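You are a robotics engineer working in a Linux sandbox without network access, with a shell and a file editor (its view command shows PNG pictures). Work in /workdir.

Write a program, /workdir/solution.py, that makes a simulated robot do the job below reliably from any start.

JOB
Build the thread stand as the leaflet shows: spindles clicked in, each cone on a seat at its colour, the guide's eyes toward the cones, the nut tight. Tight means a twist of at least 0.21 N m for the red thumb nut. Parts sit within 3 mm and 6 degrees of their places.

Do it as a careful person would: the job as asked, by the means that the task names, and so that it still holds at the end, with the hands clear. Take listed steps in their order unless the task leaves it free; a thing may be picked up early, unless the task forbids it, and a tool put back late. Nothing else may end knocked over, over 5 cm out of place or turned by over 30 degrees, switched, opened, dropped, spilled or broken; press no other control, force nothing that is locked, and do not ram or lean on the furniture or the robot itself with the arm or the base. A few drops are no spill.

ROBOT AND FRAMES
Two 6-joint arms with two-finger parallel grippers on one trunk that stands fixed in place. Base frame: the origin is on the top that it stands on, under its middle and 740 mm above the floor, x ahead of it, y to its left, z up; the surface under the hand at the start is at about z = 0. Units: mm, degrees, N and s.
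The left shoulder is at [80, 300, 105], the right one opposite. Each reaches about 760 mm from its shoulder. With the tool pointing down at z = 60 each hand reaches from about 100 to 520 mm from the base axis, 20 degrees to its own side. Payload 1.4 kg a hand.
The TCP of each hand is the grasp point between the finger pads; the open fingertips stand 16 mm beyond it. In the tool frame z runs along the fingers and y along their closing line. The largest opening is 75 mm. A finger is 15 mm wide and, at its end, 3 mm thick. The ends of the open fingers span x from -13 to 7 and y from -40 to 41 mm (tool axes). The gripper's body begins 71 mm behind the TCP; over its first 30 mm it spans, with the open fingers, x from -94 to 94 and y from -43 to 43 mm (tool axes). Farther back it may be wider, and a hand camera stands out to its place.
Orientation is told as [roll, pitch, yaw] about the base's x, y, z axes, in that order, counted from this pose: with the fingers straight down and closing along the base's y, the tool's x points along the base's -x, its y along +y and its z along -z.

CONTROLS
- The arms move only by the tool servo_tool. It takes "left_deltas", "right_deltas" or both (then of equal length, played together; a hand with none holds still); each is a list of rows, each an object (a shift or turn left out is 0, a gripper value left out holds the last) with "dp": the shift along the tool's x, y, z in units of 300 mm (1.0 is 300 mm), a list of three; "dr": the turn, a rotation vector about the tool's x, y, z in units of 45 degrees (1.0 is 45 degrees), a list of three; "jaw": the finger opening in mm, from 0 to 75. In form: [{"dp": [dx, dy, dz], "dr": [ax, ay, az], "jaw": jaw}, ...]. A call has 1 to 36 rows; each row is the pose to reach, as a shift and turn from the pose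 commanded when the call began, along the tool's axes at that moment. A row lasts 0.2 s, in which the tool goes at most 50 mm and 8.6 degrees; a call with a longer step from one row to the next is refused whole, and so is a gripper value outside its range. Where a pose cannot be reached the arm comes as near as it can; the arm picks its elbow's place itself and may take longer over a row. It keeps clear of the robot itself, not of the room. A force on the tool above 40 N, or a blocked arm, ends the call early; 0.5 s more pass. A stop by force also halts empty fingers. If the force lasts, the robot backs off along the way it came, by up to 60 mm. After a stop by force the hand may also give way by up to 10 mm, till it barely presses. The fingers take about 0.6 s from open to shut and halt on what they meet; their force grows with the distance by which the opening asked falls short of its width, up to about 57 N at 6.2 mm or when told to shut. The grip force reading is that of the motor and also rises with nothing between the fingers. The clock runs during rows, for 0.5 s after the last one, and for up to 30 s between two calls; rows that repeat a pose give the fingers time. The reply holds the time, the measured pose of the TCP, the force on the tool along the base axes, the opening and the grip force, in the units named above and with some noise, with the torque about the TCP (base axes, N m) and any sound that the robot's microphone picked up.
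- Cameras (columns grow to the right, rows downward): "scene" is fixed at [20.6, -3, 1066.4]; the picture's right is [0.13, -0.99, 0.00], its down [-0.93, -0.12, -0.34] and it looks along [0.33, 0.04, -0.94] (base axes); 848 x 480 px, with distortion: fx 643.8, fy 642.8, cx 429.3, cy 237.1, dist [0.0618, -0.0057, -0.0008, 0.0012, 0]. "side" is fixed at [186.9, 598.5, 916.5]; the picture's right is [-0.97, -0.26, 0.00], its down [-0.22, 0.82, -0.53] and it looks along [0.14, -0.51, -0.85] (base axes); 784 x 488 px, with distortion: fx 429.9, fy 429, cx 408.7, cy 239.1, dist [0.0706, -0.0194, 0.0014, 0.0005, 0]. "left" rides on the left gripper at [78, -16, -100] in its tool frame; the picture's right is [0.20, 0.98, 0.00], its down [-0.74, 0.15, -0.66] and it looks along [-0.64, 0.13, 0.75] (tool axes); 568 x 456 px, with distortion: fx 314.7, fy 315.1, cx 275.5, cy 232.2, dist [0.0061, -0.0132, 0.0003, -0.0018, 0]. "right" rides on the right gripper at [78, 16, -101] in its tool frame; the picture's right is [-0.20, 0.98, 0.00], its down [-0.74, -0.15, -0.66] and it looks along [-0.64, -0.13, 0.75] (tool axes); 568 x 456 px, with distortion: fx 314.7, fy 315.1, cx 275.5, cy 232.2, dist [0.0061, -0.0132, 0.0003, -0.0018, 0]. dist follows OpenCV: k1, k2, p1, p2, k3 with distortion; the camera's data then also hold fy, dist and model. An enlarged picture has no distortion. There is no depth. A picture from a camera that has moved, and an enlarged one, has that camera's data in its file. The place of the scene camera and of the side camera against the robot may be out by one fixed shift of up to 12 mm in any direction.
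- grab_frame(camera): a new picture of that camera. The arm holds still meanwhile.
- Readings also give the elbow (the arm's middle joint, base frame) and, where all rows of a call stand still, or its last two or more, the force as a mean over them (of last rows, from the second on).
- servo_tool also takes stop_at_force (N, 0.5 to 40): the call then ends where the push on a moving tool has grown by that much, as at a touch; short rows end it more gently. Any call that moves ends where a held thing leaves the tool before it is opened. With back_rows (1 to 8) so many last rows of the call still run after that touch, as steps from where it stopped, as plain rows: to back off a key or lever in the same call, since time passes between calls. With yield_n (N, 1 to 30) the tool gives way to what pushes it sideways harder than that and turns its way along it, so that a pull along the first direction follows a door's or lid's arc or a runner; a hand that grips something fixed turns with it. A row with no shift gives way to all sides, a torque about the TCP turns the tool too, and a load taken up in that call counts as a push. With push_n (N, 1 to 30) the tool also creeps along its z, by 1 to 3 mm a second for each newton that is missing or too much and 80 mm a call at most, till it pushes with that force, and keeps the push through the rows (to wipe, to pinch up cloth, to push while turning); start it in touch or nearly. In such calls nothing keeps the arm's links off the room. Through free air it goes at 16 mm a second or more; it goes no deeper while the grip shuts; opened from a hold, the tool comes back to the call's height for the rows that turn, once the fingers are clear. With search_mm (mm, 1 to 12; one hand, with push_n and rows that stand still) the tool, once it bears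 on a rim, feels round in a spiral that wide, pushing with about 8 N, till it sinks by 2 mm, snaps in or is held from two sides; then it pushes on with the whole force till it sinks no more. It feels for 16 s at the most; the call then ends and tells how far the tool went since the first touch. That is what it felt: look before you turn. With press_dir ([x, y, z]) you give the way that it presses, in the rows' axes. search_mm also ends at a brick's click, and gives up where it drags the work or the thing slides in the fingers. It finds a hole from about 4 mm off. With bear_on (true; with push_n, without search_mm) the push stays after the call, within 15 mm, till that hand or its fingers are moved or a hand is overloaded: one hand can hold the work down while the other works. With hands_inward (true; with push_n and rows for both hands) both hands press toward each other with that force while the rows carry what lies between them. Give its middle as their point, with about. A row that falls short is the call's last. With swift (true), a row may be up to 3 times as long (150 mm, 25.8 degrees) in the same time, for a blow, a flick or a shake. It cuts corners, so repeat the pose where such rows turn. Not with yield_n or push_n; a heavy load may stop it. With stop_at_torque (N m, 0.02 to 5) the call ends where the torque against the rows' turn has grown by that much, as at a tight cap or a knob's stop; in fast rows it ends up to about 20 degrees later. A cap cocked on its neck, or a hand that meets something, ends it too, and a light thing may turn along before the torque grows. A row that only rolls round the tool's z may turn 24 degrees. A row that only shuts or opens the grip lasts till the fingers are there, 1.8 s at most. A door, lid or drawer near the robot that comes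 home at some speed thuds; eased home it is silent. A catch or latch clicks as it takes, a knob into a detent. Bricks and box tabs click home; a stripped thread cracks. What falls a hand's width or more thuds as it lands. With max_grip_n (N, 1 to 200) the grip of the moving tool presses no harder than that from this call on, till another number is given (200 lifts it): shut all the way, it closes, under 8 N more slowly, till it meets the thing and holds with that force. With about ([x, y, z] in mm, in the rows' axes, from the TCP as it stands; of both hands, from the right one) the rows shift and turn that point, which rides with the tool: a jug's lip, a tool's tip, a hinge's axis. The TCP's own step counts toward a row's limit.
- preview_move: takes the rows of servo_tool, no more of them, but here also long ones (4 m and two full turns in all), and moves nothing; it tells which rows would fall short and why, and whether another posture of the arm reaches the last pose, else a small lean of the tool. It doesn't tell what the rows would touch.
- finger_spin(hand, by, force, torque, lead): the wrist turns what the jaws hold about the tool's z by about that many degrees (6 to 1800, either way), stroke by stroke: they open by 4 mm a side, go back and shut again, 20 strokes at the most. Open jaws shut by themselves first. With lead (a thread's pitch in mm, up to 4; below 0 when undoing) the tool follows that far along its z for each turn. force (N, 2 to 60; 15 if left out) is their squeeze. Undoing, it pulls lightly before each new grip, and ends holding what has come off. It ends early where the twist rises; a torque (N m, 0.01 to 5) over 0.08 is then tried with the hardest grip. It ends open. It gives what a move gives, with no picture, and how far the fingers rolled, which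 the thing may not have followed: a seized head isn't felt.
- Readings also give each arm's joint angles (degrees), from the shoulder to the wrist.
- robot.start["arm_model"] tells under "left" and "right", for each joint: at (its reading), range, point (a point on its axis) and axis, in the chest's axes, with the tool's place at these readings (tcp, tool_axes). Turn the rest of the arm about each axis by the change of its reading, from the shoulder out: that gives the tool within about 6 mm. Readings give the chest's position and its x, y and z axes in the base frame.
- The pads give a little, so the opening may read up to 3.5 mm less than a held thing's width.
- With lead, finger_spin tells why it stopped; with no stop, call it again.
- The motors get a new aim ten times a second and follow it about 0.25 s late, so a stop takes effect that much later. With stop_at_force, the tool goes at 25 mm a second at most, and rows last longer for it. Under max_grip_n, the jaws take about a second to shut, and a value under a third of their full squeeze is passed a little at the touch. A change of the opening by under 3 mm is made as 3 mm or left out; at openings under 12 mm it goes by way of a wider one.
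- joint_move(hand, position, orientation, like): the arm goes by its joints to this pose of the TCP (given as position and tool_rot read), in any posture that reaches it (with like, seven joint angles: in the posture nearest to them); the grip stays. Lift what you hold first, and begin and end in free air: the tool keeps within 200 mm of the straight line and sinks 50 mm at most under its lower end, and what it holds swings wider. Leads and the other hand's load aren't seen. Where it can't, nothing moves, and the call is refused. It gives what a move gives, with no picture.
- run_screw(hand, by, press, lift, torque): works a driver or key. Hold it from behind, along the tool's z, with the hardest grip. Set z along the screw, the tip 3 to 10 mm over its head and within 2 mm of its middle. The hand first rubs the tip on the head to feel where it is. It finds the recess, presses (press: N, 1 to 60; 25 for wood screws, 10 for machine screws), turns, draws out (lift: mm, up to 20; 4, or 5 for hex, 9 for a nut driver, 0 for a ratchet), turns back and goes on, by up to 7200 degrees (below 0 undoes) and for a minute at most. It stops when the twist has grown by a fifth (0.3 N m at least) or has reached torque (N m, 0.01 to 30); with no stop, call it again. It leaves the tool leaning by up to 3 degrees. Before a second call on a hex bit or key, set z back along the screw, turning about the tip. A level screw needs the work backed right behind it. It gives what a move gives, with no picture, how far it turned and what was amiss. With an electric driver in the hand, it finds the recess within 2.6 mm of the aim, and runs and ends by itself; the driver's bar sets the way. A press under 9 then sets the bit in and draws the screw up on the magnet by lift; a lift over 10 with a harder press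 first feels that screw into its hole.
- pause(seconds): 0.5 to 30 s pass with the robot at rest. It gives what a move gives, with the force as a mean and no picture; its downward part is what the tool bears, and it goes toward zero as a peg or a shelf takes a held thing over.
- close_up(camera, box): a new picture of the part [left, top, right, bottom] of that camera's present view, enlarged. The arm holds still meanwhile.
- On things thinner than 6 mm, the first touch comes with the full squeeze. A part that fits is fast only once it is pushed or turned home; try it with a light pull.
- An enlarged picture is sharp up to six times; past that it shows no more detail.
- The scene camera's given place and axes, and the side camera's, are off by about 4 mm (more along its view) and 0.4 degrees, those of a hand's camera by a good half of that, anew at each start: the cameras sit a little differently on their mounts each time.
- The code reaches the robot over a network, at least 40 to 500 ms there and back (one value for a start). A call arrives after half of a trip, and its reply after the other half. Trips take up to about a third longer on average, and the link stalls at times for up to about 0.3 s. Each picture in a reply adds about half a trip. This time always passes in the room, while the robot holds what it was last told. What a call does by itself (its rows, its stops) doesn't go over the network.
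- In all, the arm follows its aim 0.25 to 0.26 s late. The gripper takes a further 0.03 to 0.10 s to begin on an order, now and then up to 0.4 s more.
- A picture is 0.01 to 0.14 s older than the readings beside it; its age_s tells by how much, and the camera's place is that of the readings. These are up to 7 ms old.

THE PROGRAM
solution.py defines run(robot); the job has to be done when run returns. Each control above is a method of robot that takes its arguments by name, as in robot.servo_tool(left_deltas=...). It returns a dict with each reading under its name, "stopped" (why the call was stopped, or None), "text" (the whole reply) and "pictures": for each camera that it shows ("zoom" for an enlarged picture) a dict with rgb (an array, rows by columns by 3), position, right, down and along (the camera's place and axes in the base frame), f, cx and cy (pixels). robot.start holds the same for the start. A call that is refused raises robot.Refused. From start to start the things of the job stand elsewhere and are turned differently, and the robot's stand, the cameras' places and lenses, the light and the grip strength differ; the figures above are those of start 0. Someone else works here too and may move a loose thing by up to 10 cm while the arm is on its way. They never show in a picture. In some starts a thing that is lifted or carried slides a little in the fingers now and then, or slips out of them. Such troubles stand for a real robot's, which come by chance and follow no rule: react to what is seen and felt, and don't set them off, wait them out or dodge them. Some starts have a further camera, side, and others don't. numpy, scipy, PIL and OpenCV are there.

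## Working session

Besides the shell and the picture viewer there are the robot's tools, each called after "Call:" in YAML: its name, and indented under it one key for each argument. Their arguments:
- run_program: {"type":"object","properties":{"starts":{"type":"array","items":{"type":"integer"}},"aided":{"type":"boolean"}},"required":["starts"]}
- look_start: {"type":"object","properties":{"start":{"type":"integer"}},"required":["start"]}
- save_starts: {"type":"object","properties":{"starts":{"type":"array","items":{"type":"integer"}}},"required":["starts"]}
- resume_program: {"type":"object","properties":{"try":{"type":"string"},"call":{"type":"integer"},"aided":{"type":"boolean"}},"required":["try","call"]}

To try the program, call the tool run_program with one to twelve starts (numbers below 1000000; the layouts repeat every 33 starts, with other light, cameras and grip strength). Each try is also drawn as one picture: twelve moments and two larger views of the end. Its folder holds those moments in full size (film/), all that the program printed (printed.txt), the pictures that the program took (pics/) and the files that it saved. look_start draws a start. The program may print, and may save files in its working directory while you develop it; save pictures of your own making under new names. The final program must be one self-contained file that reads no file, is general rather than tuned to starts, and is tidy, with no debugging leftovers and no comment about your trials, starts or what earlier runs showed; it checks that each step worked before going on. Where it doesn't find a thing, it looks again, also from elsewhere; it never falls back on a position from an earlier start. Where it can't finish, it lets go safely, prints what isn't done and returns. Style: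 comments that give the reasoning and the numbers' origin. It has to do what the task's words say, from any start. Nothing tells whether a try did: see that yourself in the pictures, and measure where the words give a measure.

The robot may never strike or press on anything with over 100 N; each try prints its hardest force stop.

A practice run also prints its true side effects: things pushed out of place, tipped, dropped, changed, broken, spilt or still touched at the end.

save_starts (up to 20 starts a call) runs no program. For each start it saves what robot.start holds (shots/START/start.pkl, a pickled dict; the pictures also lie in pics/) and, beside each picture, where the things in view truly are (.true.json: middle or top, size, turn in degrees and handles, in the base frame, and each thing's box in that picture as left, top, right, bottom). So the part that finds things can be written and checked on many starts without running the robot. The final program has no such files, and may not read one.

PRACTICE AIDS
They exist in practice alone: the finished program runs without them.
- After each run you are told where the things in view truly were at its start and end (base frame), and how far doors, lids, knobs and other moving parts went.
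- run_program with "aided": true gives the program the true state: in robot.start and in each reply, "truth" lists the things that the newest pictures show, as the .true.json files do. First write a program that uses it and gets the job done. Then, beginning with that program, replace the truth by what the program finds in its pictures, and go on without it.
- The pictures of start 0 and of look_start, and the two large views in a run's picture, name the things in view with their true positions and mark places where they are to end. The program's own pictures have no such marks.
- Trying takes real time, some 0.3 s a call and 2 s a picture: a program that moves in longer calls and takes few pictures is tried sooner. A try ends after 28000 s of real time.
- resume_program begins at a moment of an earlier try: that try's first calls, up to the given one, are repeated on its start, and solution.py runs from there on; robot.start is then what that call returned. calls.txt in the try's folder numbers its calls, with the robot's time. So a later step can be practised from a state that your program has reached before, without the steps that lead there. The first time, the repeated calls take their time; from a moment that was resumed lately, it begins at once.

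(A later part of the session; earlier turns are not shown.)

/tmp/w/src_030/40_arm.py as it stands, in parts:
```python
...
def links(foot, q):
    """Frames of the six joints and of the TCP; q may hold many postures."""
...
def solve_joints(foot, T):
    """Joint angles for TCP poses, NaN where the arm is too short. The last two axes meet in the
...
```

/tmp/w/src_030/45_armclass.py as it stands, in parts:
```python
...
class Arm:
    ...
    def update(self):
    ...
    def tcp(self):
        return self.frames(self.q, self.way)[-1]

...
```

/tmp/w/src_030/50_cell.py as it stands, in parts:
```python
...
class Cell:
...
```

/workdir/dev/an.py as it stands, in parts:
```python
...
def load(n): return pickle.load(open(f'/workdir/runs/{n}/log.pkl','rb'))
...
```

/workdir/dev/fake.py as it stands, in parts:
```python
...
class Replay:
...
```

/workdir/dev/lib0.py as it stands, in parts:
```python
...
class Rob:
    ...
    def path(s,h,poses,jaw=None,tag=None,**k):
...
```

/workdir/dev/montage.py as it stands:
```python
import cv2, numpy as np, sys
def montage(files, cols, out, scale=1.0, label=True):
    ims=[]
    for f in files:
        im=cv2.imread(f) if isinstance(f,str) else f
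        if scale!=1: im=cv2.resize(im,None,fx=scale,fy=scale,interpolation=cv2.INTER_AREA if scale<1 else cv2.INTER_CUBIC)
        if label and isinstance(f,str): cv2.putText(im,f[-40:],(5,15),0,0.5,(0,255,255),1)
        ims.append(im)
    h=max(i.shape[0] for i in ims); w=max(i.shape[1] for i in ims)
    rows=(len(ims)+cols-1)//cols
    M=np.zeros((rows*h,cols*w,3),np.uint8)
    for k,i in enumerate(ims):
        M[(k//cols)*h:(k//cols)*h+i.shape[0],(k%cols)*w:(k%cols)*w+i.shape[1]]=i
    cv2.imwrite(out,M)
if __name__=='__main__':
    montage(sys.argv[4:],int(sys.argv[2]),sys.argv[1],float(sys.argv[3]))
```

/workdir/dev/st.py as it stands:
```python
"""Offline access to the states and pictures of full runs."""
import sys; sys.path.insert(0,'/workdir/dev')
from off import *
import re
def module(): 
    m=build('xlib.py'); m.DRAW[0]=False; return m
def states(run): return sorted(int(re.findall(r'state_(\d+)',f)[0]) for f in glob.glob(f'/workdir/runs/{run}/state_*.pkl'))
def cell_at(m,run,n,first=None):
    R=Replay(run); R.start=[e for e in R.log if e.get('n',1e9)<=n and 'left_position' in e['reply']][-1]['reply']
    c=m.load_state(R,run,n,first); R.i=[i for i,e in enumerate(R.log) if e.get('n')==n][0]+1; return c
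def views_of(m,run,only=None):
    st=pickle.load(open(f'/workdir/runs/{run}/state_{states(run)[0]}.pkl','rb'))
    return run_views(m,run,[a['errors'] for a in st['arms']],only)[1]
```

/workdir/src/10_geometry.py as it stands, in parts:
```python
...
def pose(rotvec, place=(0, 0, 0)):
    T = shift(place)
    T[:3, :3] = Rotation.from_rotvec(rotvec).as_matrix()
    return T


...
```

```bash
cd /workdir; F='^\s|^<run_path|^$|truth|candidate|^sol'; awk '/DROP/{f=1} f' runs/032_start57/notes.txt | grep -vE "$F" | cut -c1-220 | grep -vE "press|lined|enter|STATE" | head -70
```

```text
[97] DROP spindle lift [ 485.92 -403.12   54.7 ]
[98] TROUBLE the spindle was dropped by the test Traceback (most recent call last):
[122] likely <spindle [ 484.7 -403.5   54.7] lean 1.1 yaw -89.9 sup 0.23/275> 0.27
[122] likely <spindle [ 491.6 -405.7    7.6] lean 0.6 yaw -93.5 sup 0.21/233> 0.34
[122] likely <spindle [ 276.4 -349.7    6.5] lean 0.0 yaw -111.0 sup 0.12/29> 0.24
[122] likely <spindle [ 508.3 -401.2    0.2] lean 0.0 yaw -109.5 sup 0.26/219> 0.31
[122] likely <spindle [ 514.1 -401.9   19. ] lean 0.0 yaw -65.7 sup 0.25/317> 0.34
[126] examined <spindle [ 516.  -405.9    9.9] lean 93.0 yaw 171.4 sup 0.74/195> <spindle [ 611.2 -404.2    8.3] lean 87.2 yaw -9.2 sup 0.58/146>
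[126] best <spindle [ 516.  -405.9    9.9] lean 93.0 yaw 171.4 sup 0.74/195> ov_003.jpg
[126] REFOUND <spindle [ 516.  -405.9    9.9] lean 93.0 yaw 171.4 sup 0.74/195> [ 30.08  -3.   -44.79] ov_004.jpg
[126] PLAN relay spindle 12.17 inf [] None
[126] PLAN spindle 12.17 [('right', 10, 123), ('left', 10, 83), ('right', 10, 10)]
[128] inspect <spindle [ 513.5 -405.3    7.5] lean 93.5 yaw 172.4 sup 0.78/66> rot[-0.01  0.44 -0.16] mm[-2.51  0.65 -2.44] ov_005.jpg
[130] inspect <spindle [ 513.9 -404.7    6.2] lean 93.5 yaw 172.6 sup 0.82/63> rot[-0.    0.02  0.11] mm[ 0.45  0.64 -1.31] ov_006.jpg
[136] at grip rot[-0.08 -0.04 -0.14] mm[-0.28 -0.29 -1.33]
[137] shut 8.50 53.1 rot[-0.09 -0.03 -0.15] mm[-0.19 -0.37 -1.61]
[138] lifted 8.50 [-1.1  0.6 -2. ]
[142] inspect <spindle [243.6  -6.4 259.9] lean 94.2 yaw 122.5 sup 0.86/116> rot[ 0.26 -0.57 -0.43] mm[ 1.36  1.52 -0.46] ov_007.jpg
[144] inspect <spindle [243.8  -6.8 260. ] lean 94.3 yaw 122.6 sup 0.88/113> rot[-0.03  0.05  0.04] mm[ 0.31 -0.46  0.07] ov_008.jpg
[146] at grip rot[-0.19 -0.19 -0.13] mm[-0.07 -0.32  1.45]
[147] shut 8.70 53.1 rot[-0.16 -0.11  0.09] mm[-0.47 -0.19  0.3 ]
[156] inspect <spindle [452.2  85.9 389.6] lean 110.3 yaw -120.6 sup 0.88/92> rot[ 0.11 -0.02 -0.16] mm[0.31 1.2  0.82] ov_009.jpg
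[158] inspect <spindle [453.   85.9 388.1] lean 110.1 yaw -120.5 sup 0.85/94> rot[-0.06  0.15 -0.09] mm[ 0.72  0.01 -1.61] ov_010.jpg
[161] at grip rot[-0.09 -0.08  0.18] mm[-0.42 -0.33  0.38]
[162] shut 8.80 52.8 rot[-0.08 -0.08 -0.03] mm[-0.46 -0.41  0.51]
[173] work <spindle [ 275.4 -351.    34.2] lean 0.5 yaw 20.6 sup 0.85/160> <base [ 288.2 -205.5    0.1] lean 0.1 yaw -84.5 sup 1.00/199> rot[-0.04  0.66  0.01] mm[-2.37 -0.35  0.44] rot[-0.11  0.04 -0.  ] mm[ 0.51 -0.53 
[178] work <spindle [ 280.1 -350.6   20.9] lean 0.2 yaw 20.5 sup 0.85/142> <base [ 288.4 -205.4   -0.2] lean 0.1 yaw -84.6 sup 1.00/96> rot[-0.03 -0.26  0.01] mm[ 0.21 -0.04 -0.45] rot[-0.09  0.03 -0.02] mm[ 0.63 -0.44 -
[181]    | heard: snap
[186] measure <spindle [ 279.9 -350.8    6.6] lean 0.5 yaw -84.6 sup 0.95/124> <base [ 288.5 -205.5   -0.2] lean 0.2 yaw -84.6 sup 1.00/169> rot[ 0.12  0.49 -0.  ] mm[-0.31  0.13 -0.07] ov_013.jpg
[188] PLAN spindle 1.03 [('right', 10, 20)]
[190] inspect <spindle [ 490.  -446.     7.4] lean 0.2 yaw -90.0 sup 0.89/117> rot[-0.09  0.17  0.04] mm[-2.69  3.89 -1.83] ov_014.jpg
[192] inspect <spindle [ 488.7 -446.     7.2] lean 0.6 yaw -90.1 sup 0.89/113> rot[ 0.14  0.47 -0.07] mm[-1.34 -0.02 -0.24] ov_015.jpg
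[193] at grip rot[ 0.02 -0.24  0.14] mm[-0.42 -0.42  2.05]
[194] shut 8.60 53.1 rot[ 0.1  -0.25 -0.07] mm[-0.42 -0.23  1.55]
[195] lifted 8.60 [-5.  2. -3.]
[200] work <spindle [ 274.2 -278.9   31.3] lean 0.4 yaw -99.6 sup 0.92/172> <base [ 288.4 -205.3    0.7] lean 0.1 yaw -84.5 sup 0.93/429> rot[ 0.   -0.11 -0.02] mm[ 1.56 -0.76 -1.7 ] rot[-0.07 -0.04 -0.  ] mm[ 0.67 -0.33
[203] work <spindle [ 273.7 -279.2   25.4] lean 0.3 yaw -99.6 sup 0.93/153> <base [ 288.6 -205.3    0.7] lean 0.1 yaw -84.6 sup 0.92/203> rot[-0.06 -0.02  0.01] mm[ 0.03 -0.08 -0.32] rot[-0.06 -0.1  -0.04] mm[ 0.87 -0.38
[207]    | heard: snap
[212] measure <spindle [ 273.2 -279.3    6.7] lean 0.3 yaw -84.4 sup 0.90/114> <base [ 288.1 -205.7    0.5] lean 0.0 yaw -84.4 sup 0.97/244> rot[ 0.19  0.24 -0.  ] mm[-0.01  0.12 -0.32] ov_018.jpg
[214] PLAN spindle 5.61 [('right', 10, 50)]
[216] inspect <spindle [ 491.8 -571.     6.7] lean 0.2 yaw -90.0 sup 0.84/36> rot[-0.12 -0.12 -0.  ] mm[-0.78  4.9  -2.54] ov_019.jpg
[218] inspect <spindle [ 491.7 -571.8    6.3] lean 0.1 yaw -90.0 sup 1.00/15> rot[ 0.    0.05 -0.01] mm[-0.07 -0.74 -0.45] ov_020.jpg
[218] TROUBLE the spindle is not where it was line 2568, in fit_part
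[238] likely <spindle [ 492.3 -573.6    7.1] lean 0.2 yaw -91.2 sup 0.68/500> 0.60
[238] likely <spindle [ 492.7 -573.7    0.2] lean 0.0 yaw -109.3 sup 0.58/324> 0.50
[238] likely <spindle [ 482.1 -571.4   18.7] lean 0.0 yaw -72.5 sup 0.51/460> 0.46
[238] REFOUND <spindle [ 492.3 -573.6    7.1] lean 0.2 yaw -91.2 sup 0.68/500> [ 0.44 -2.64  0.33] ov_021.jpg
[238] PLAN spindle 6.42 [('right', 10, 50)]
[240] inspect <spindle [ 491.8 -570.     6.5] lean 0.1 yaw -91.2 sup 0.93/63> rot[ 0.01  0.13 -0.02] mm[-0.43  3.69 -0.53] ov_022.jpg
[242] inspect <spindle [ 491.2 -571.     6.2] lean 0.2 yaw -91.2 sup 0.83/34> rot[ 0.02  0.12 -0.01] mm[-0.63 -1.   -0.29] ov_023.jpg
[246] at grip rot[0.3  0.07 0.03] mm[ 0.1  -0.55  0.03]
[247] shut 8.70 53.0 rot[0.39 0.03 0.07] mm[ 0.28 -0.41 -0.07]
[248] lifted 8.70 [-6.2  1.6 -2.5]
[250] DROP spindle tip [240.39  28.41  33.18]
[251] TROUBLE the spindle was dropped by the test Traceback (most recent call last):
[284] likely <spindle [240.6  27.6  32.8] lean 25.7 yaw 41.8 sup 0.05/43> 0.10
[284] likely <spindle [ 491.2 -571.     6.2] lean 0.2 yaw -94.7 sup 0.00/0> 0.00
[284] likely <spindle [250.2 -59.9   6.5] lean 0.0 yaw 18.1 sup 0.12/128> 0.26
[284] likely <spindle [265.6  49.2   0.1] lean 0.0 yaw 55.1 sup 0.21/222> 0.33
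[284] likely <spindle [261.7  44.   19. ] lean 0.0 yaw 39.4 sup 0.10/95> 0.20
[288] examined <spindle [260.7  46.5  11.2] lean 93.8 yaw -137.0 sup 0.52/148> <spindle [328.2 115.9   7.9] lean 85.2 yaw 43.1 sup 0.41/120>
[288] best <spindle [260.7  46.5  11.2] lean 93.8 yaw -137.0 sup 0.52/148> ov_024.jpg
[288] REFOUND <spindle [260.7  46.5  11.2] lean 93.8 yaw -137.0 sup 0.52/148> [ 20.17  18.36 -21.6 ] ov_025.jpg
[288] PLAN relay spindle inf inf [] None
[288] TROUBLE no grip takes the spindle to its place Traceback (most recent call last):
[288] PLAN relay spindle inf inf [] None
[288] TROUBLE no grip takes the spindle to its place Traceback (most recent call last):
[288] PLAN relay spindle inf inf [] None
[288] TROUBLE no grip takes the spindle to its place Traceback (most recent call last):
[288] PLAN relay spindle inf inf [] None
```

```bash
cd /workdir; F='^\s|^<run_path|^$|truth|candidate|^sol'; awk '/DROP/{f=1} f' runs/032_start74/notes.txt | grep -vE "$F" | cut -c1-240 | grep -vE "lined|STATE" | awk '/clicked/{g=1} {if(!g) print}' | tail -42
```

```text
[100] DROP spindle lift [ 482.38 -400.93   57.23]
[101] TROUBLE the spindle was dropped by the test Traceback (most recent call last):
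[119] likely <spindle [ 481.2 -401.8   57.2] lean 1.3 yaw -92.3 sup 0.09/71> 0.17
[119] likely <spindle [ 488.6 -400.9    9.6] lean 0.8 yaw -87.8 sup 0.17/137> 0.31
[119] likely <spindle [ 456.7 -205.5    6.7] lean 0.0 yaw -65.6 sup 0.11/32> 0.34
[119] likely <spindle [ 470.2 -429.6    0.2] lean 0.0 yaw -99.9 sup 0.21/163> 0.27
[119] likely <spindle [ 487.3 -401.8   19.1] lean 0.0 yaw -87.6 sup 0.25/223> 0.35
[123] examined <spindle [ 484.9 -400.8   35.3] lean 109.1 yaw 3.3 sup 0.56/154> <spindle [ 575.5 -396.1    5. ] lean 72.4 yaw -176.6 sup 0.41/116>
[123] best <spindle [ 484.9 -400.8   35.3] lean 109.1 yaw 3.3 sup 0.56/154> ov_003.jpg
[123] REFOUND <spindle [ 484.9 -400.8   35.3] lean 109.1 yaw 3.3 sup 0.56/154> [  2.31  -0.18 -21.89] ov_004.jpg
[123] PLAN relay spindle 10.63 inf [] None
[123] PLAN spindle 10.63 [('right', 10, 123), ('left', 10, 60)]
[125] inspect <spindle [ 482.4 -401.1   34. ] lean 109.1 yaw 2.5 sup 0.72/94> rot[-0.01  0.03 -0.89] mm[-2.47 -0.37 -1.32] ov_005.jpg
[127] inspect <spindle [ 482.9 -401.5   33. ] lean 109.1 yaw 2.4 sup 0.79/99> rot[ 0.   -0.02 -0.01] mm[ 0.49 -0.36 -1.  ] ov_006.jpg
[130] at grip rot[-0.07 -0.13 -0.04] mm[ 0.6  -0.39  0.51]
[131] shut 8.40 58.2 rot[-0.01  0.13 -0.04] mm[-0.09 -0.24 -0.38]
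[132] lifted 8.40 [ 0.2  0.  -3.4]
[136] inspect <spindle [501.8  -6.6 262.7] lean 21.7 yaw -133.5 sup 0.93/87> rot[ 0.82 -1.26  0.48] mm[1.38 0.88 4.06] ov_007.jpg
[138] inspect <spindle [501.9  -6.8 262.7] lean 21.7 yaw -133.5 sup 0.96/81> rot[ 0.02 -0.02  0.  ] mm[ 0.13 -0.31  0.25] ov_008.jpg
[140] at grip rot[ 0.09 -0.17  0.4 ] mm[0.12 0.18 0.11]
[141] shut 8.80 58.5 rot[-0.08 -0.3   0.42] mm[ 0.5  -0.08  0.82]
[150] work <spindle [ 452.9 -201.2   29.3] lean 1.2 yaw -166.8 sup 0.82/153> <base [ 309.1 -222.9    0.8] lean 0.1 yaw 177.9 sup 1.00/76> rot[0.13 0.09 0.  ] mm[-0.16 -0.11 -0.83] rot[-0.05 -0.05 -0.02] mm[-0.77  0.28  0.63] ov_009.jpg
[158] work <spindle [ 453.  -205.4   20.6] lean 0.4 yaw -167.4 sup 0.91/162> <base [ 309.2 -222.9    0.5] lean 0.1 yaw 177.9 sup 1.00/42> rot[0.05 0.03 0.  ] mm[ 0.03 -0.1  -0.07] rot[-0.05 -0.04 -0.01] mm[-0.62  0.37  0.32] ov_010.jpg
[164] enter [ 0.15 -0.92 -1.24] [0.1 0.1 3.1]
[165] enter [-0.11 -0.32 -2.06] [ 2.3 -2.8  4.5]
[166] enter [ -0.9    1.63 -10.97] [-0.6 -0.8  1.6]
[167] press 10 rot[ 0.3   0.42 -0.65] mm[-0.57  0.33 -2.68] [ 0.8  0.8 11.1]
[168] press 14 rot[-1.06 -0.25 -0.45] mm[ 2.21 -4.28 -4.9 ] [-1.5  1.6 12. ]
[169] press 18 rot[-1.26 -0.08 -0.29] mm[ 1.92 -6.13 -7.61] [-2.5  2.9 15.7]
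[170] press 22 rot[-1.77 -0.33 -0.3 ] mm[  2.61  -7.52 -10.26] [-2.7  3.7 18.9]
[171] press 26 rot[-1.57 -0.17 -0.29] mm[  1.87  -6.51 -16.7 ] [-2.6  4.1 23.1]
[172] press 30 rot[-1.23  0.13 -0.34] mm[  0.83  -5.97 -21.29] [-5.6  7.6 25.8]
[173]    | stops so far: 1
[173]    | stopped in row 4 (left hand): the arm was blocked; the commanded pose is now the measured one
[174]    | stops so far: 1
[175]    | stops so far: 1
[176]    | stops so far: 1
[177]    | stops so far: 1
[178]    | stops so far: 1
[179] measure <spindle [ 454.5 -206.     9. ] lean 2.2 yaw 177.9 sup 0.84/95> <base [ 310.7 -223.8    0.9] lean 0.1 yaw 177.9 sup 1.00/23> rot[-1.79 -1.09 -0.  ] mm[-0.85  1.16  1.37] ov_011.jpg
```

```bash
cd /workdir; F='^\s|^<run_path|^$|truth|candidate|^sol|stops so far'; awk '/clicked/{f=1} f' runs/032_start74/notes.txt | grep -vE "$F" | cut -c1-200 | grep -vE "lined|STATE|inspect|at grip|lifted|work|likely.* 0.[0-4].$" | head -90; cd runs; python3 ../dev/montage.py ../dev/m1.png 2 0.8 032_start57/ov_024.jpg 032_start57/ov_025.jpg 032_start74/ov_010.jpg 032_start74/ov_011.jpg
```

```text
[179] TROUBLE the spindle has not clicked in Traceback (most recent call last):
[179] PLAN spindle 0.11 [('right', 10, 10)]
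[192] shut 8.80 58.1 rot[ 0.07 -0.71 -0.43] mm[3.38 0.69 1.87]
[212] enter [ 2.91 -0.28  0.08] [4.6 1.1 3.4]
[213] enter [ 2.88 -1.64 -0.25] [-1.5 -0.3  1.6]
[214] enter [ 2.44 -1.31 -0.36] [-3.7  0.1  0.5]
[215] enter [ 2.41 -1.07 -0.36] [-0.5 -0.7  3.3]
[227] enter [ 2.1  -2.76 -0.57] [0.  0.9 3.1]
[228] enter [ 1.94 -3.5  -0.6 ] [-0.6  0.   1.6]
[229] enter [ 1.65 -2.89 -0.72] [-0.8 -0.3  2.2]
[230] enter [ 1.55 -2.6  -0.64] [-0.1 -0.7  2.3]
[247] enter [-0.34 -0.17 -3.4 ] [4.7 0.9 1.3]
[248] press 10 rot[-0.22  0.21 -0.22] mm[-0.43 -1.19  0.22] [-1.  -0.1  7.2]
[249] press 14 rot[-0.23  0.25 -0.23] mm[-0.59 -1.23 -0.23] [ 1.7 -0.3 12.3]
[250] press 18 rot[-0.33  0.34 -0.21] mm[-0.79 -1.61 -0.84] [ 0.8  0.2 16.5]
[251] press 22 rot[-0.34  0.47 -0.34] mm[-1.01 -1.56 -1.38] [ 0.5 -0.1 19.9]
[252]    | heard: snap
[252] press 26 rot[-0.34  0.83 -0.33] mm[-2.57 -1.56 -3.79] [ 1.7  0.  23.5]
[257] measure <spindle [ 453.  -206.7    6.2] lean 0.7 yaw 178.0 sup 0.85/110> <base [ 308.9 -223.8   -0.3] lean 0.1 yaw 178.0 sup 1.00/52> rot[-0.1  0.7 -0. ] mm[-0.58  0.12  0.07] ov_020.jpg
[259] PLAN spindle 0.86 [('right', 10, 20)]
[270] shut 8.80 58.1 rot[-0.64 -0.74 -0.24] mm[ 2.39 -2.21  6.37]
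[290] enter [ 2.92  0.27 -0.18] [0.2 1.  3.2]
[291] enter [ 2.55 -0.17 -0.22] [-0.8 -0.1  0.3]
[292] enter [ 2.35 -0.3  -0.41] [-2.2 -0.7 -0.6]
[293] enter [ 2.23 -0.1  -0.51] [-0.7  0.8  4.4]
[305] enter [ 1.3  -1.45 -0.3 ] [2.5 0.  1.7]
[306] enter [ 1.07 -2.13 -0.55] [-2.6 -1.   1.6]
[307] enter [ 1.2  -1.97 -0.41] [-0.2 -0.1  2.3]
[308] enter [ 0.88 -1.45 -0.53] [1.3 0.6 4.3]
[325] enter [ 2.97 -0.46 -0.45] [-0.7 -0.6  3.5]
[326] enter [ 3.05 -1.06 -0.27] [0.5 0.1 2.8]
[327] enter [ 2.92 -0.82 -0.32] [ 1.5 -0.6  3.1]
[328] enter [ 2.75 -0.83 -0.37] [0.2 0.6 2.3]
[329] enter [ 2.34 -0.42 -0.47] [-0.2 -0.8  4.7]
[330] enter [ 2.11 -0.42 -0.56] [-0.2  0.3  4.9]
[331] enter [ 1.88  0.09 -0.67] [ 1.8 -1.4  5. ]
[348] enter [ 1.55 -3.03 -0.59] [-0.4  1.3  4.2]
[349] enter [ 1.1  -3.01 -0.66] [-3.1  0.1  0.4]
[350] enter [ 1.11 -2.59 -0.7 ] [-2.3 -0.6  0.7]
[351] enter [ 1.03 -2.2  -0.57] [-1.3 -0.8  1.9]
[352] enter [ 0.75 -1.82 -0.61] [-0.7 -1.4  3.4]
[353] enter [ 0.52 -1.33 -0.62] [-0.4  0.3  3.7]
[354] enter [ 0.09  0.22 -0.87] [ 1.  -2.2  4.7]
[355] enter [ 0.72 -4.21 -0.93] [-0.7  2.4  4.9]
[356] enter [ -5.08   1.77 -10.41] [ 1.2 -3.3  0.5]
[357] press 10 rot[-0.2   1.31 -1.05] mm[-4.42 -0.72 -0.25] [ 0.7  0.8 10.6]
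[358] press 14 rot[-0.2   1.31 -0.81] mm[-4.75 -0.84 -0.7 ] [ 0.8  0.4 14.2]
[359]    | heard: snap
[359] press 18 rot[-0.2   0.79 -0.68] mm[-2.29 -0.76 -1.84] [ 0.8  0.  17.4]
[364] measure <spindle [ 381.3 -204.5    6.1] lean 0.8 yaw 177.9 sup 0.85/109> <base [ 308.7 -223.8    0.4] lean 0.3 yaw 177.9 sup 0.93/163> rot[-0.1   0.55 -0.  ] mm[-0.17 -0.05 -0.49] ov_031.jpg
[366] PLAN spindle 6.16 [('right', 10, 50)]
[378] shut 8.80 58.0 rot[-0.    0.31 -0.18] mm[-1.92  0.29  1.29]
[382] DROP spindle tip [153.66 -34.41  32.24]
[383] TROUBLE the spindle was dropped by the test Traceback (most recent call last):
[425] examined <spindle [158.2 -11.8  10.2] lean 92.9 yaw 75.7 sup 0.69/204> <spindle [173.4  81.5   9.1] lean 90.8 yaw 101.4 sup 0.49/142>
[425] best <spindle [158.2 -11.8  10.2] lean 92.9 yaw 75.7 sup 0.69/204> ov_034.jpg
[425] REFOUND <spindle [158.2 -11.8  10.2] lean 92.9 yaw 75.7 sup 0.69/204> [  4.24  21.74 -22.62] ov_035.jpg
[425] PLAN spindle 5.54 [('left', 10, 108), ('right', 10, 10)]
[435] shut 8.80 58.2 rot[ 0.37  0.27 -0.13] mm[-0.05  0.85  1.92]
[450] shut 8.80 58.4 rot[ 0.14  0.2  -0.38] mm[ 0.84  0.46 -0.77]
[475] enter [ 3.24  0.33 -0.21] [3.5 2.1 5.4]
[476] enter [ 3.23 -0.85 -0.25] [-1.3 -0.1  1.8]
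[477] enter [ 2.81 -0.61 -0.32] [-2.5 -0.1  0.1]
[478] enter [ 2.62 -0.68 -0.41] [-1.5 -0.4  2.4]
[490] enter [ 0.29 -0.88 -4.09] [-0.2  0.3  0.8]
[491] press 10 rot[-0.4   0.6  -0.37] mm[-0.1  -1.43  0.68] [0.9 0.8 7.2]
[492] press 14 rot[-0.33  0.44 -0.34] mm[-0.37 -1.56  0.24] [-0.2  0.4 12.9]
[493] press 18 rot[-0.41  0.5  -0.4 ] mm[-0.47 -1.74 -0.05] [-0.2 -0.4 16. ]
[494]    | heard: snap
[494] press 22 rot[-0.35  0.58 -0.41] mm[-0.73 -1.49 -1.12] [-0.6 -0.3 18.7]
[499] measure <spindle [ 309.6 -201.9    6.5] lean 0.8 yaw 177.9 sup 0.84/109> <base [ 308.9 -223.7    0.9] lean 0.2 yaw 177.9 sup 0.88/202> rot[ 0.02  0.65 -0.  ] mm[-0.14 -0.15 -0.74] ov_044.jpg
[501] PLAN spindle 1.02 [('right', 10, 20)]
[508] shut 8.80 57.8 rot[0.2  0.23 0.09] mm[-0.14 -0.55  1.32]
[528] enter [-0.04  0.   -2.95] [0.9 2.  0.4]
[529] press 10 rot[-0.15  0.39 -0.43] mm[-0.6  -0.72  0.51] [-0.7 -2.  10.7]
[530]    | heard: snap
[530] press 14 rot[-0.09  0.55 -0.37] mm[-1.12 -0.48 -0.55] [-1.8  0.1 13. ]
[535] measure <spindle [ 238.1 -199.6    7.3] lean 0.6 yaw 177.8 sup 0.86/111> <base [ 309.4 -224.1    1.3] lean 0.2 yaw 177.8 sup 0.88/226> rot[-0.02  0.54 -0.  ] mm[-0.13 -0.21 -0.45] ov_049.jpg
[537] PLAN spindle 1.44 [('right', 10, 20)]
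[545] shut 8.80 58.3 rot[ 0.05  0.35 -0.15] mm[ 0.06  0.29 -3.7 ]
[566] enter [-0.23 -0.13 -6.22] [ 0.  -0.4  1.4]
[567] press 10 rot[-0.66  0.52 -0.56] mm[-0.25 -1.16  1.02] [0.3 1.3 8.1]
[568] press 14 rot[-0.99  0.79 -0.56] mm[-0.64 -1.79  0.04] [-0.2 -0.1 10.9]
[569] press 18 rot[-1.07  0.9  -0.56] mm[-1.01 -1.99 -0.48] [ 1.   2.1 14.8]
[570] press 22 rot[-0.95  0.85 -0.54] mm[-1.45 -2.16 -0.94] [ 0.4  0.5 19. ]
[571]    | heard: snap
[571] press 26 rot[-0.98  0.98 -0.63] mm[-2.11 -2.44 -2.5 ] [ 0.2  0.4 21.3]
[576] measure <spindle [ 166.5 -196.4    6.6] lean 0.8 yaw 177.8 sup 0.87/111> <base [ 309.5 -223.9    0.6] lean 0.1 yaw 177.8 sup 0.93/268> rot[ 0.41  0.58 -0.  ] mm[ 0.08  0.05 -0.79] ov_054.jpg
[578] PLAN seat 2.14 [('right', 25, 10)]
[585] shut 23.40 21.6 rot[ 0.57 -0.3  -0.13] mm[-0.23  0.27  1.2 ]
```

View /workdir/dev/m1.png

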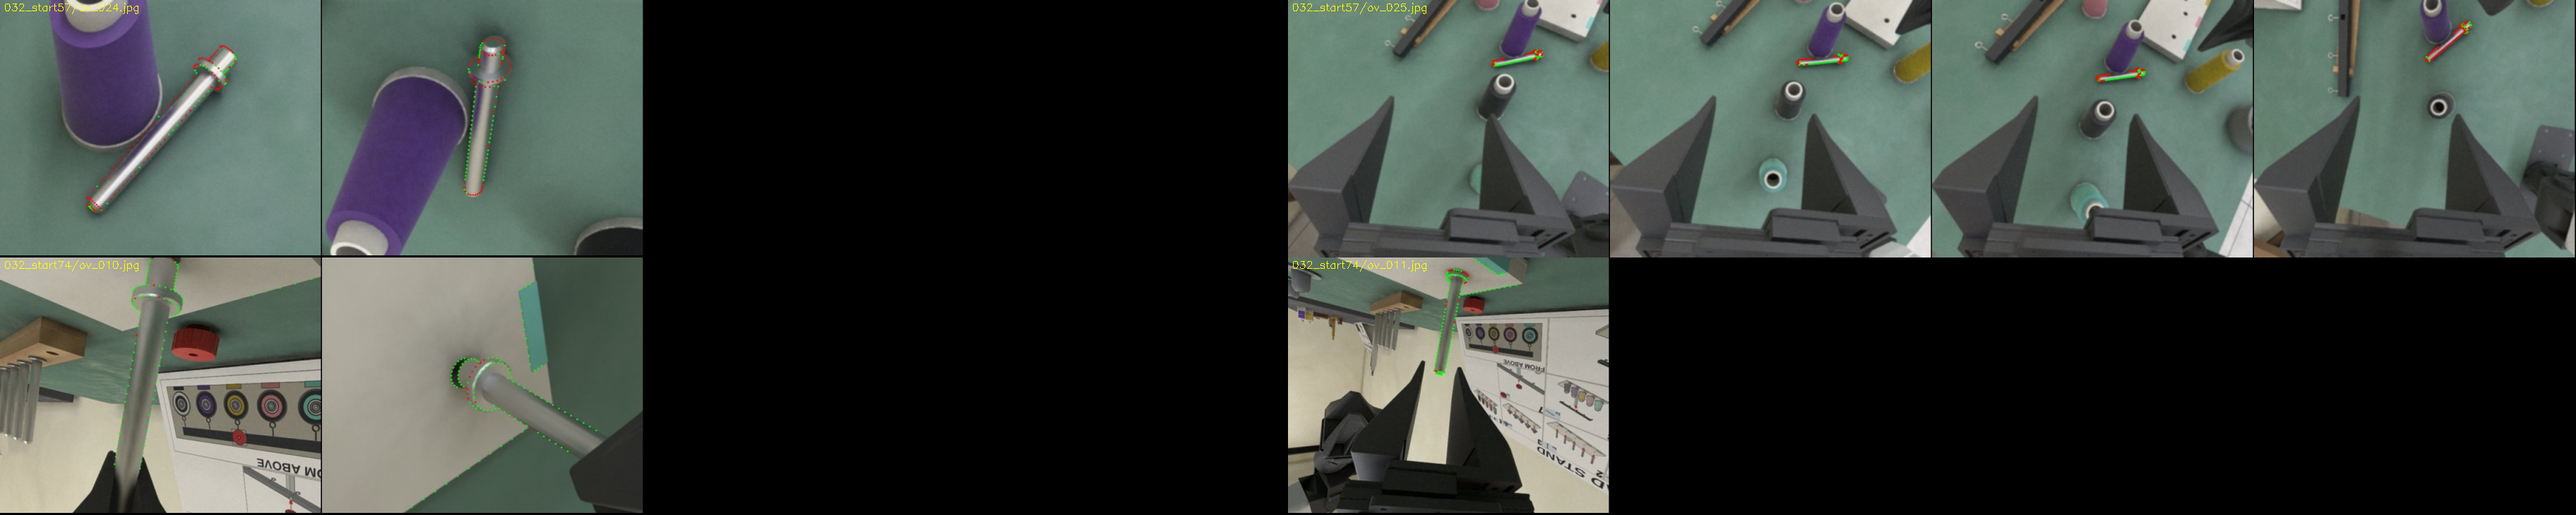

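```bash
cd /workdir; grep -E "^\[(27|28|29|3[0-5])[0-9]\] (lined|enter|work)" runs/032_start74/notes.txt | cut -c1-110; cat > /tmp/w/d3.py <<'EOF'
import sys; sys.path.insert(0,'/workdir/dev')
from st import *
m=module(); run='032_start74'
R=Replay(run); c=m.Cell(R); st=pickle.load(open(f'/workdir/runs/{run}/state_{states(run)[0]}.pkl','rb'))
for a,s in zip(c.arms,st['arms']): a.errors=s['errors']
a=c.arms[1]; prev=None; cmd=None
for e in R.log:
    if 'refused' in e or 'left_position' not in e['reply']: continue
    c.reply=e['reply']; [x.update() for x in c.arms]
    if e['name']=='joint_move' and e['args']['hand']=='right': cmd=m.links(a.foot,a.q)[-1]
    if e['name']=='servo_tool' and 'right_deltas' in e['args']:
        r=e['args']['right_deltas'][-1]; cmd=cmd@m.pose(np.array(r['dr'])*45*m.DEG,np.array(r['dp'])*300)
        if 272<e['n']<327:
            aim=m.solve_joints(a.foot,cmd); print(e['n'],len(e['args']['right_deltas']),'dq',((a.q-prev)/m.DEG).round(2),'lag',((aim-a.q)/m.DEG).round(2),'tcp',a.tcp()[:3,3].round(1))
        prev=a.q
print(a.q/m.DEG, m.FRICTION/m.DEG)
EOF
python3 /tmp/w/d3.py
```

```text
[276] work <spindle [ 380.5 -207.3   32.1] lean 1.2 yaw -62.7 sup 0.91/187> <base [ 309.5 -223.8    0.3] lean 
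[282] lined up rot[-0.26  0.07  0.16] mm[-0.65 -0.43 -0.62]
[284] work <spindle [ 381.8 -205.1   21.3] lean 0.4 yaw -62.0 sup 0.89/161> <base [ 309.4 -223.    -0.1] lean 
[289] lined up rot[-0.19 -0.63  0.31] mm[ 1.85 -0.35 -0.09]
[290] enter [ 2.92  0.27 -0.18] [0.2 1.  3.2]
[291] enter [ 2.55 -0.17 -0.22] [-0.8 -0.1  0.3]
[292] enter [ 2.35 -0.3  -0.41] [-2.2 -0.7 -0.6]
[293] enter [ 2.23 -0.1  -0.51] [-0.7  0.8  4.4]
[296] work <spindle [ 383.  -204.8   26.5] lean 0.8 yaw -60.9 sup 0.87/179> <base [ 309.3 -223.6    0.3] lean 
[297] lined up rot[-0.15  0.26  0.23] mm[-0.26  0.24  0.07]
[299] work <spindle [ 381.9 -204.1   22. ] lean 0.3 yaw -61.9 sup 0.91/162> <base [ 309.6 -223.8    0.1] lean 
[304] lined up rot[-0.41  0.24 -0.16] mm[-0.09 -1.78 -0.32]
[305] enter [ 1.3  -1.45 -0.3 ] [2.5 0.  1.7]
[306] enter [ 1.07 -2.13 -0.55] [-2.6 -1.   1.6]
[307] enter [ 1.2  -1.97 -0.41] [-0.2 -0.1  2.3]
[308] enter [ 0.88 -1.45 -0.53] [1.3 0.6 4.3]
[311] work <spindle [ 381.3 -204.7   29. ] lean 0.8 yaw -61.3 sup 0.89/184> <base [ 309.1 -223.3    0.2] lean 
[317] lined up rot[-0.36 -0.15 -0.42] mm[-0.4  -0.76 -1.78]
[319] work <spindle [ 381.7 -204.7   20. ] lean 0.5 yaw -62.6 sup 0.89/160> <base [ 309.7 -223.4   -0.1] lean 
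[324] lined up rot[-0.11  0.04 -0.16] mm[ 0.9  -1.01  0.19]
[325] enter [ 2.97 -0.46 -0.45] [-0.7 -0.6  3.5]
[326] enter [ 3.05 -1.06 -0.27] [0.5 0.1 2.8]
[327] enter [ 2.92 -0.82 -0.32] [ 1.5 -0.6  3.1]
[328] enter [ 2.75 -0.83 -0.37] [0.2 0.6 2.3]
[329] enter [ 2.34 -0.42 -0.47] [-0.2 -0.8  4.7]
[330] enter [ 2.11 -0.42 -0.56] [-0.2  0.3  4.9]
[331] enter [ 1.88  0.09 -0.67] [ 1.8 -1.4  5. ]
[334] work <spindle [ 381.8 -202.1   27.9] lean 0.6 yaw -63.9 sup 0.88/181> <base [ 308.8 -223.1    0.1] lean 
[340] lined up rot[-0.37  0.33  0.06] mm[ 0.2  -1.44 -0.27]
[342] work <spindle [ 381.8 -205.1   21.5] lean 0.5 yaw -62.0 sup 0.91/162> <base [ 309.8 -223.3    0.1] lean 
[347] lined up rot[-0.57 -0.27 -0.28] mm[ 1.11 -2.39  0.3 ]
[348] enter [ 1.55 -3.03 -0.59] [-0.4  1.3  4.2]
[349] enter [ 1.1  -3.01 -0.66] [-3.1  0.1  0.4]
[350] enter [ 1.11 -2.59 -0.7 ] [-2.3 -0.6  0.7]
[351] enter [ 1.03 -2.2  -0.57] [-1.3 -0.8  1.9]
[352] enter [ 0.75 -1.82 -0.61] [-0.7 -1.4  3.4]
[353] enter [ 0.52 -1.33 -0.62] [-0.4  0.3  3.7]
[354] enter [ 0.09  0.22 -0.87] [ 1.  -2.2  4.7]
[355] enter [ 0.72 -4.21 -0.93] [-0.7  2.4  4.9]
[356] enter [ -5.08   1.77 -10.41] [ 1.2 -3.3  0.5]
277 4 dq [ 0.38 -0.67  3.24 -3.43  0.08 -0.16] lag [ 0.11 -0.71  0.55 -0.69 -0.86 -0.28] tcp [ 385.4 -204.1  106.4]
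278 2 dq [ 0.04 -0.    0.    0.   -0.01  0.02] lag [ 0.07 -0.71  0.55 -0.88 -1.02 -0.3 ] tcp [ 385.3 -203.8  106.4]
279 2 dq [ 0.05  0.01 -0.01 -0.    0.03  0.07] lag [ 0.02 -0.71  0.56 -1.06 -1.15 -0.37] tcp [ 385.3 -203.6  106.4]
280 2 dq [-0.07 -0.06  0.19 -0.63 -0.01 -0.28] lag [ 0.1  -0.66  0.36 -0.61 -1.15 -0.09] tcp [ 387.  -203.3  106.2]
281 2 dq [-0.02 -0.02 -0.    0.46 -0.08  0.08] lag [ 0.12 -0.64  0.36  0.13 -1.1  -0.18] tcp [ 385.1 -203.6  105.9]
282 2 dq [-0.06  0.01 -0.03 -0.06 -0.01 -0.03] lag [ 0.18 -0.65  0.4  -0.5  -1.09 -0.15] tcp [ 385.4 -203.6  106. ]
285 2 dq [ 0.1  -0.03  0.04 -0.02  0.05  0.  ] lag [ 0.08 -0.62  0.35 -0.59 -1.39 -0.15] tcp [ 385.4 -203.6  106. ]
286 2 dq [-0.12  0.02 -0.04  0.03 -0.19 -0.2 ] lag [ 0.19 -0.64  0.39 -0.75 -1.18  0.05] tcp [ 385.3 -203.4  106. ]
287 2 dq [ 0.06  0.01 -0.01 -0.    0.06  0.03] lag [ 0.14 -0.65  0.39 -0.88 -1.34  0.02] tcp [ 385.4 -203.5  106. ]
288 2 dq [-0.    0.01 -0.01 -0.01  0.   -0.  ] lag [ 0.14 -0.66  0.4  -1.   -1.32  0.03] tcp [ 385.5 -203.5  106. ]
289 2 dq [ 0.05 -0.05  0.03 -0.41 -0.04  0.07] lag [ 0.09 -0.61  0.37 -0.7  -1.28 -0.05] tcp [ 387.  -202.8  106.5]
290 7 dq [-0.23  0.34  0.62 -0.95 -0.03  0.32] lag [-0.21  0.54  1.14 -1.07 -1.3   0.26] tcp [ 388.1 -202.4  102.4]
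291 4 dq [ 0.03  0.04 -0.06  0.11 -0.17 -0.8 ] lag [-0.06  0.6   0.59  0.57 -0.66 -0.65] tcp [ 387.8 -202.6  102.3]
292 5 dq [ 0.08  0.16 -0.2   0.2   0.7   2.01] lag [ 0.05  0.62  0.91  0.72 -0.37  0.3 ] tcp [ 387.9 -202.9  102.1]
293 5 dq [-0.13 -0.01  0.04 -0.05 -0.8  -2.09] lag [ 0.07  0.72  1.17  0.95 -0.97 -0.46] tcp [ 387.7 -202.5  102. ]
294 5 dq [ 0.17  0.09 -2.25  2.62  0.02 -0.35] lag [-0.1  -0.68 -0.54  0.32 -0.98 -0.11] tcp [ 387.  -202.9  111. ]
297 3 dq [-0.23 -0.36  1.4  -1.15 -0.03  1.09] lag [-0.28 -0.99  0.88 -0.83 -0.95  0.4 ] tcp [ 385.8 -202.9  106.7]
300 2 dq [-0.09  0.01 -0.03 -0.01  1.    0.05] lag [-0.18 -1.01  0.91 -0.89 -0.53  0.35] tcp [ 386.8 -206.   106.8]
301 3 dq [ 0.   -0.39  0.48 -0.45 -0.09  0.29] lag [-0.31 -0.68  0.49 -0.56 -1.56  0.06] tcp [ 386.4 -205.7  106.9]
302 3 dq [-0.12  0.71 -0.76  0.93 -0.66 -0.3 ] lag [-0.31  0.03 -0.03 -0.28 -1.41 -0.26] tcp [ 385.5 -205.   106. ]
303 2 dq [ 0.03 -0.03  0.03 -0.07  0.05  0.02] lag [-0.34  0.07 -0.06 -0.63 -1.46 -0.27] tcp [ 385.7 -205.   106.1]
304 2 dq [-0.07 -0.02 -0.   -0.18 -0.06 -0.03] lag [-0.28  0.09 -0.06 -0.75 -1.38 -0.24] tcp [ 386.5 -204.9  106.4]
305 7 dq [ 0.28 -0.06  1.08 -1.34  0.05 -0.06] lag [ 0.01 -0.39  1.48 -1.8  -1.42 -0.18] tcp [ 387.4 -204.6  102.4]
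306 4 dq [-0.17 -0.    0.05  0.01 -0.17 -0.85] lag [-0.02  0.41  0.84 -0.01 -0.81 -0.51] tcp [ 387.1 -205.   102.1]
307 6 dq [ 0.15 -0.02 -0.01  0.02  0.76  2.29] lag [ 0.06  0.59  0.98  0.09 -0.83  0.26] tcp [ 387.3 -205.2  102.3]
308 5 dq [-0.02 -0.01  0.04 -0.04 -0.87 -2.18] lag [ 0.02  0.68  1.09  0.22 -1.65 -0.32] tcp [ 387.  -204.5  102.2]
309 5 dq [ 0.    0.06 -2.76  3.1  -0.46  0.  ] lag [ 0.01 -0.63 -0.06 -0.17 -1.19 -0.32] tcp [ 385.9 -203.4  113.4]
312 4 dq [ 0.07 -0.48  1.86 -1.58  1.04  0.81] lag [ 0.26 -0.74  0.97 -1.27 -0.34  0.41] tcp [ 385.1 -205.9  107.9]
313 3 dq [ 0.07 -0.27  0.91 -1.18 -0.08  0.32] lag [ 0.29 -0.58  0.54 -0.77 -0.96  0.25] tcp [ 385.6 -204.9  105.6]
314 2 dq [ 0.27  0.01  0.12 -0.06  0.03  0.37] lag [ 0.02 -0.58  0.42 -0.77 -1.57 -0.12] tcp [ 384.8 -203.2  104.9]
315 2 dq [-0.06  0.01  0.01 -0.01 -0.02 -0.08] lag [ 0.08 -0.59  0.42 -0.88 -1.14 -0.04] tcp [ 384.8 -203.2  104.9]
316 2 dq [0.02 0.   0.   0.   0.02 0.  ] lag [ 0.06 -0.59  0.42 -1.01 -1.2  -0.05] tcp [ 384.8 -203.3  104.9]
317 2 dq [-0.05  0.02 -0.01 -0.02 -0.02 -0.02] lag [ 0.11 -0.62  0.42 -1.12 -1.18 -0.02] tcp [ 384.9 -203.3  104.8]
320 2 dq [ 0.11  0.01 -0.01 -0.55  0.02  0.1 ] lag [ 0.01 -0.63  0.43 -0.73 -1.17 -0.12] tcp [ 387.1 -202.4  105.2]
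321 2 dq [-0.02 -0.03  0.01  0.77  0.05 -0.01] lag [ 0.02 -0.6   0.42 -0.04 -1.15 -0.11] tcp [ 384.  -203.5  104.7]
322 3 dq [-0.4   0.38 -0.74  0.72 -0.5  -0.48] lag [-0.35  0.48 -0.63  0.12 -1.33 -0.43] tcp [ 384.1 -203.4  105.7]
323 2 dq [-0.22  0.17 -0.29 -0.07 -0.11 -0.11] lag [-0.13  0.31 -0.34 -0.75 -1.22 -0.32] tcp [ 385.9 -204.   106.3]
324 2 dq [-0.08  0.14 -0.27  0.01 -0.07 -0.09] lag [-0.04  0.16 -0.07 -0.9  -1.19 -0.23] tcp [ 387.2 -203.9  106.9]
325 7 dq [ 0.32  0.09  1.08 -1.49  0.1   0.01] lag [ 0.21  0.07  1.46 -1.57 -1.22 -0.24] tcp [ 388.7 -203.4  102.3]
326 4 dq [-0.19 -0.05  0.01  0.   -0.17 -0.81] lag [ 0.07  0.39  0.89  0.33 -0.61 -0.61] tcp [ 388.7 -203.8  102.4]
[-50.37  -6.4   64.87  81.39  -0.59  -2.19] [0.24 0.5  0.48 0.45 0.42 0.33]
```

```bash
cd /workdir; grep -l search_mm dev/*.py runs/*/calls.txt runs/*/solution.py 2>/dev/null | head; ls runs | tr '\n' ' '; sed -n 1,74p src/40_arm.py | grep -n -i -B2 -A3 "friction\|stiff"; for r in runs/029_* runs/032_* runs/031_*; do echo $r $(grep -E "PLAN (spindle|mast|bar|nut|seat|.* cone)|\] enter|lined up" $r/notes.txt | awk '/PLAN/{printf " %s:", substr($3,1,2); n=0} /lined/{l=1} /enter/{if(l) printf "|"; else printf "."; l=0}'); done
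```

```text
003_start11 004_start11 005_start0 005_start20 005_start33 006_start0 007_start0 008_start0 008_start20 009_start0 010_start0 011_start0 012_start0 013_start0 014_start0 015_start0 016_start0 017_start0 018_start0 019_start0 020_start0 021_start0 022_start0 023_start13 023_start16 023_start22 023_start27 023_start29 023_start34 024_start26 024_start3 025_start1 025_start2 026_start0 027_start0 028_start0 028_start33 029_start40 029_start41 029_start43 029_start49 030_start43 031_start36 031_start47 032_start57 032_start74 10-UPPER_ARM, FOREARM, WRIST, REACH = 264.0, (245.0, 0.0, 60.0), 74.0, (44.0, 0.0, 166.3)
11-LINK_MASS = (1.5, 1.0, 0.5, 1.1)  # kg, rough: they only scale the sag that is calibrated
12:STIFFNESS = np.array([80, 80, 80, 25, 10, 10])  # N m a radian, from the force readings in a push
13:FRICTION = np.array([0.24, 0.5, 0.48, 0.45, 0.42, 0.33]) * DEG  # how far a joint rests behind its aim
14-
15-# What may differ from the readings, as (usual value, deviation), in mm and degrees: joint zeros,
16-# the foot's place and tilt, the camera's mount, sag per N m of gravity, and play in the joints.
runs/029_start40 sp:| sp:| sp:| sp:| sp:|........ sp:| se:| se:| se:| se:| se:| bl:| pu:| ye:| pi:| te:| ma:| ba:
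runs/029_start41 sp:| sp:|..... sp:| sp:| sp:| se:| se: se:| se:| se:| se:| te:| pi:| ye:| pu:| bl:| ma:|
runs/029_start43 sp:| sp:| sp:| sp:| sp:| se:| se:| se:| se:| se:| bl:| pu:| ye:| pi:| te:| ma:| ba:|........ nu:|
runs/029_start49 sp:|. sp:| sp:| sp:| sp:| se:| se:| se:| se:| se:| pi:| ye:| pu:| bl:| re: te:| te:| ma:|
runs/032_start57 sp: sp:| sp:| sp: sp:
runs/032_start74 sp: sp:|.. sp:|...|...| sp:|...|...|......|........ sp: sp:|...| sp:| sp:| se:| se:
runs/031_start36 sp:| sp:| se: te: nu: sp: sp: sp: se: se: pi: ye: ma: ba:
runs/031_start47 sp:| sp:| se: te: nu: sp: sp: sp: se: se: pi: ye: ma:
```

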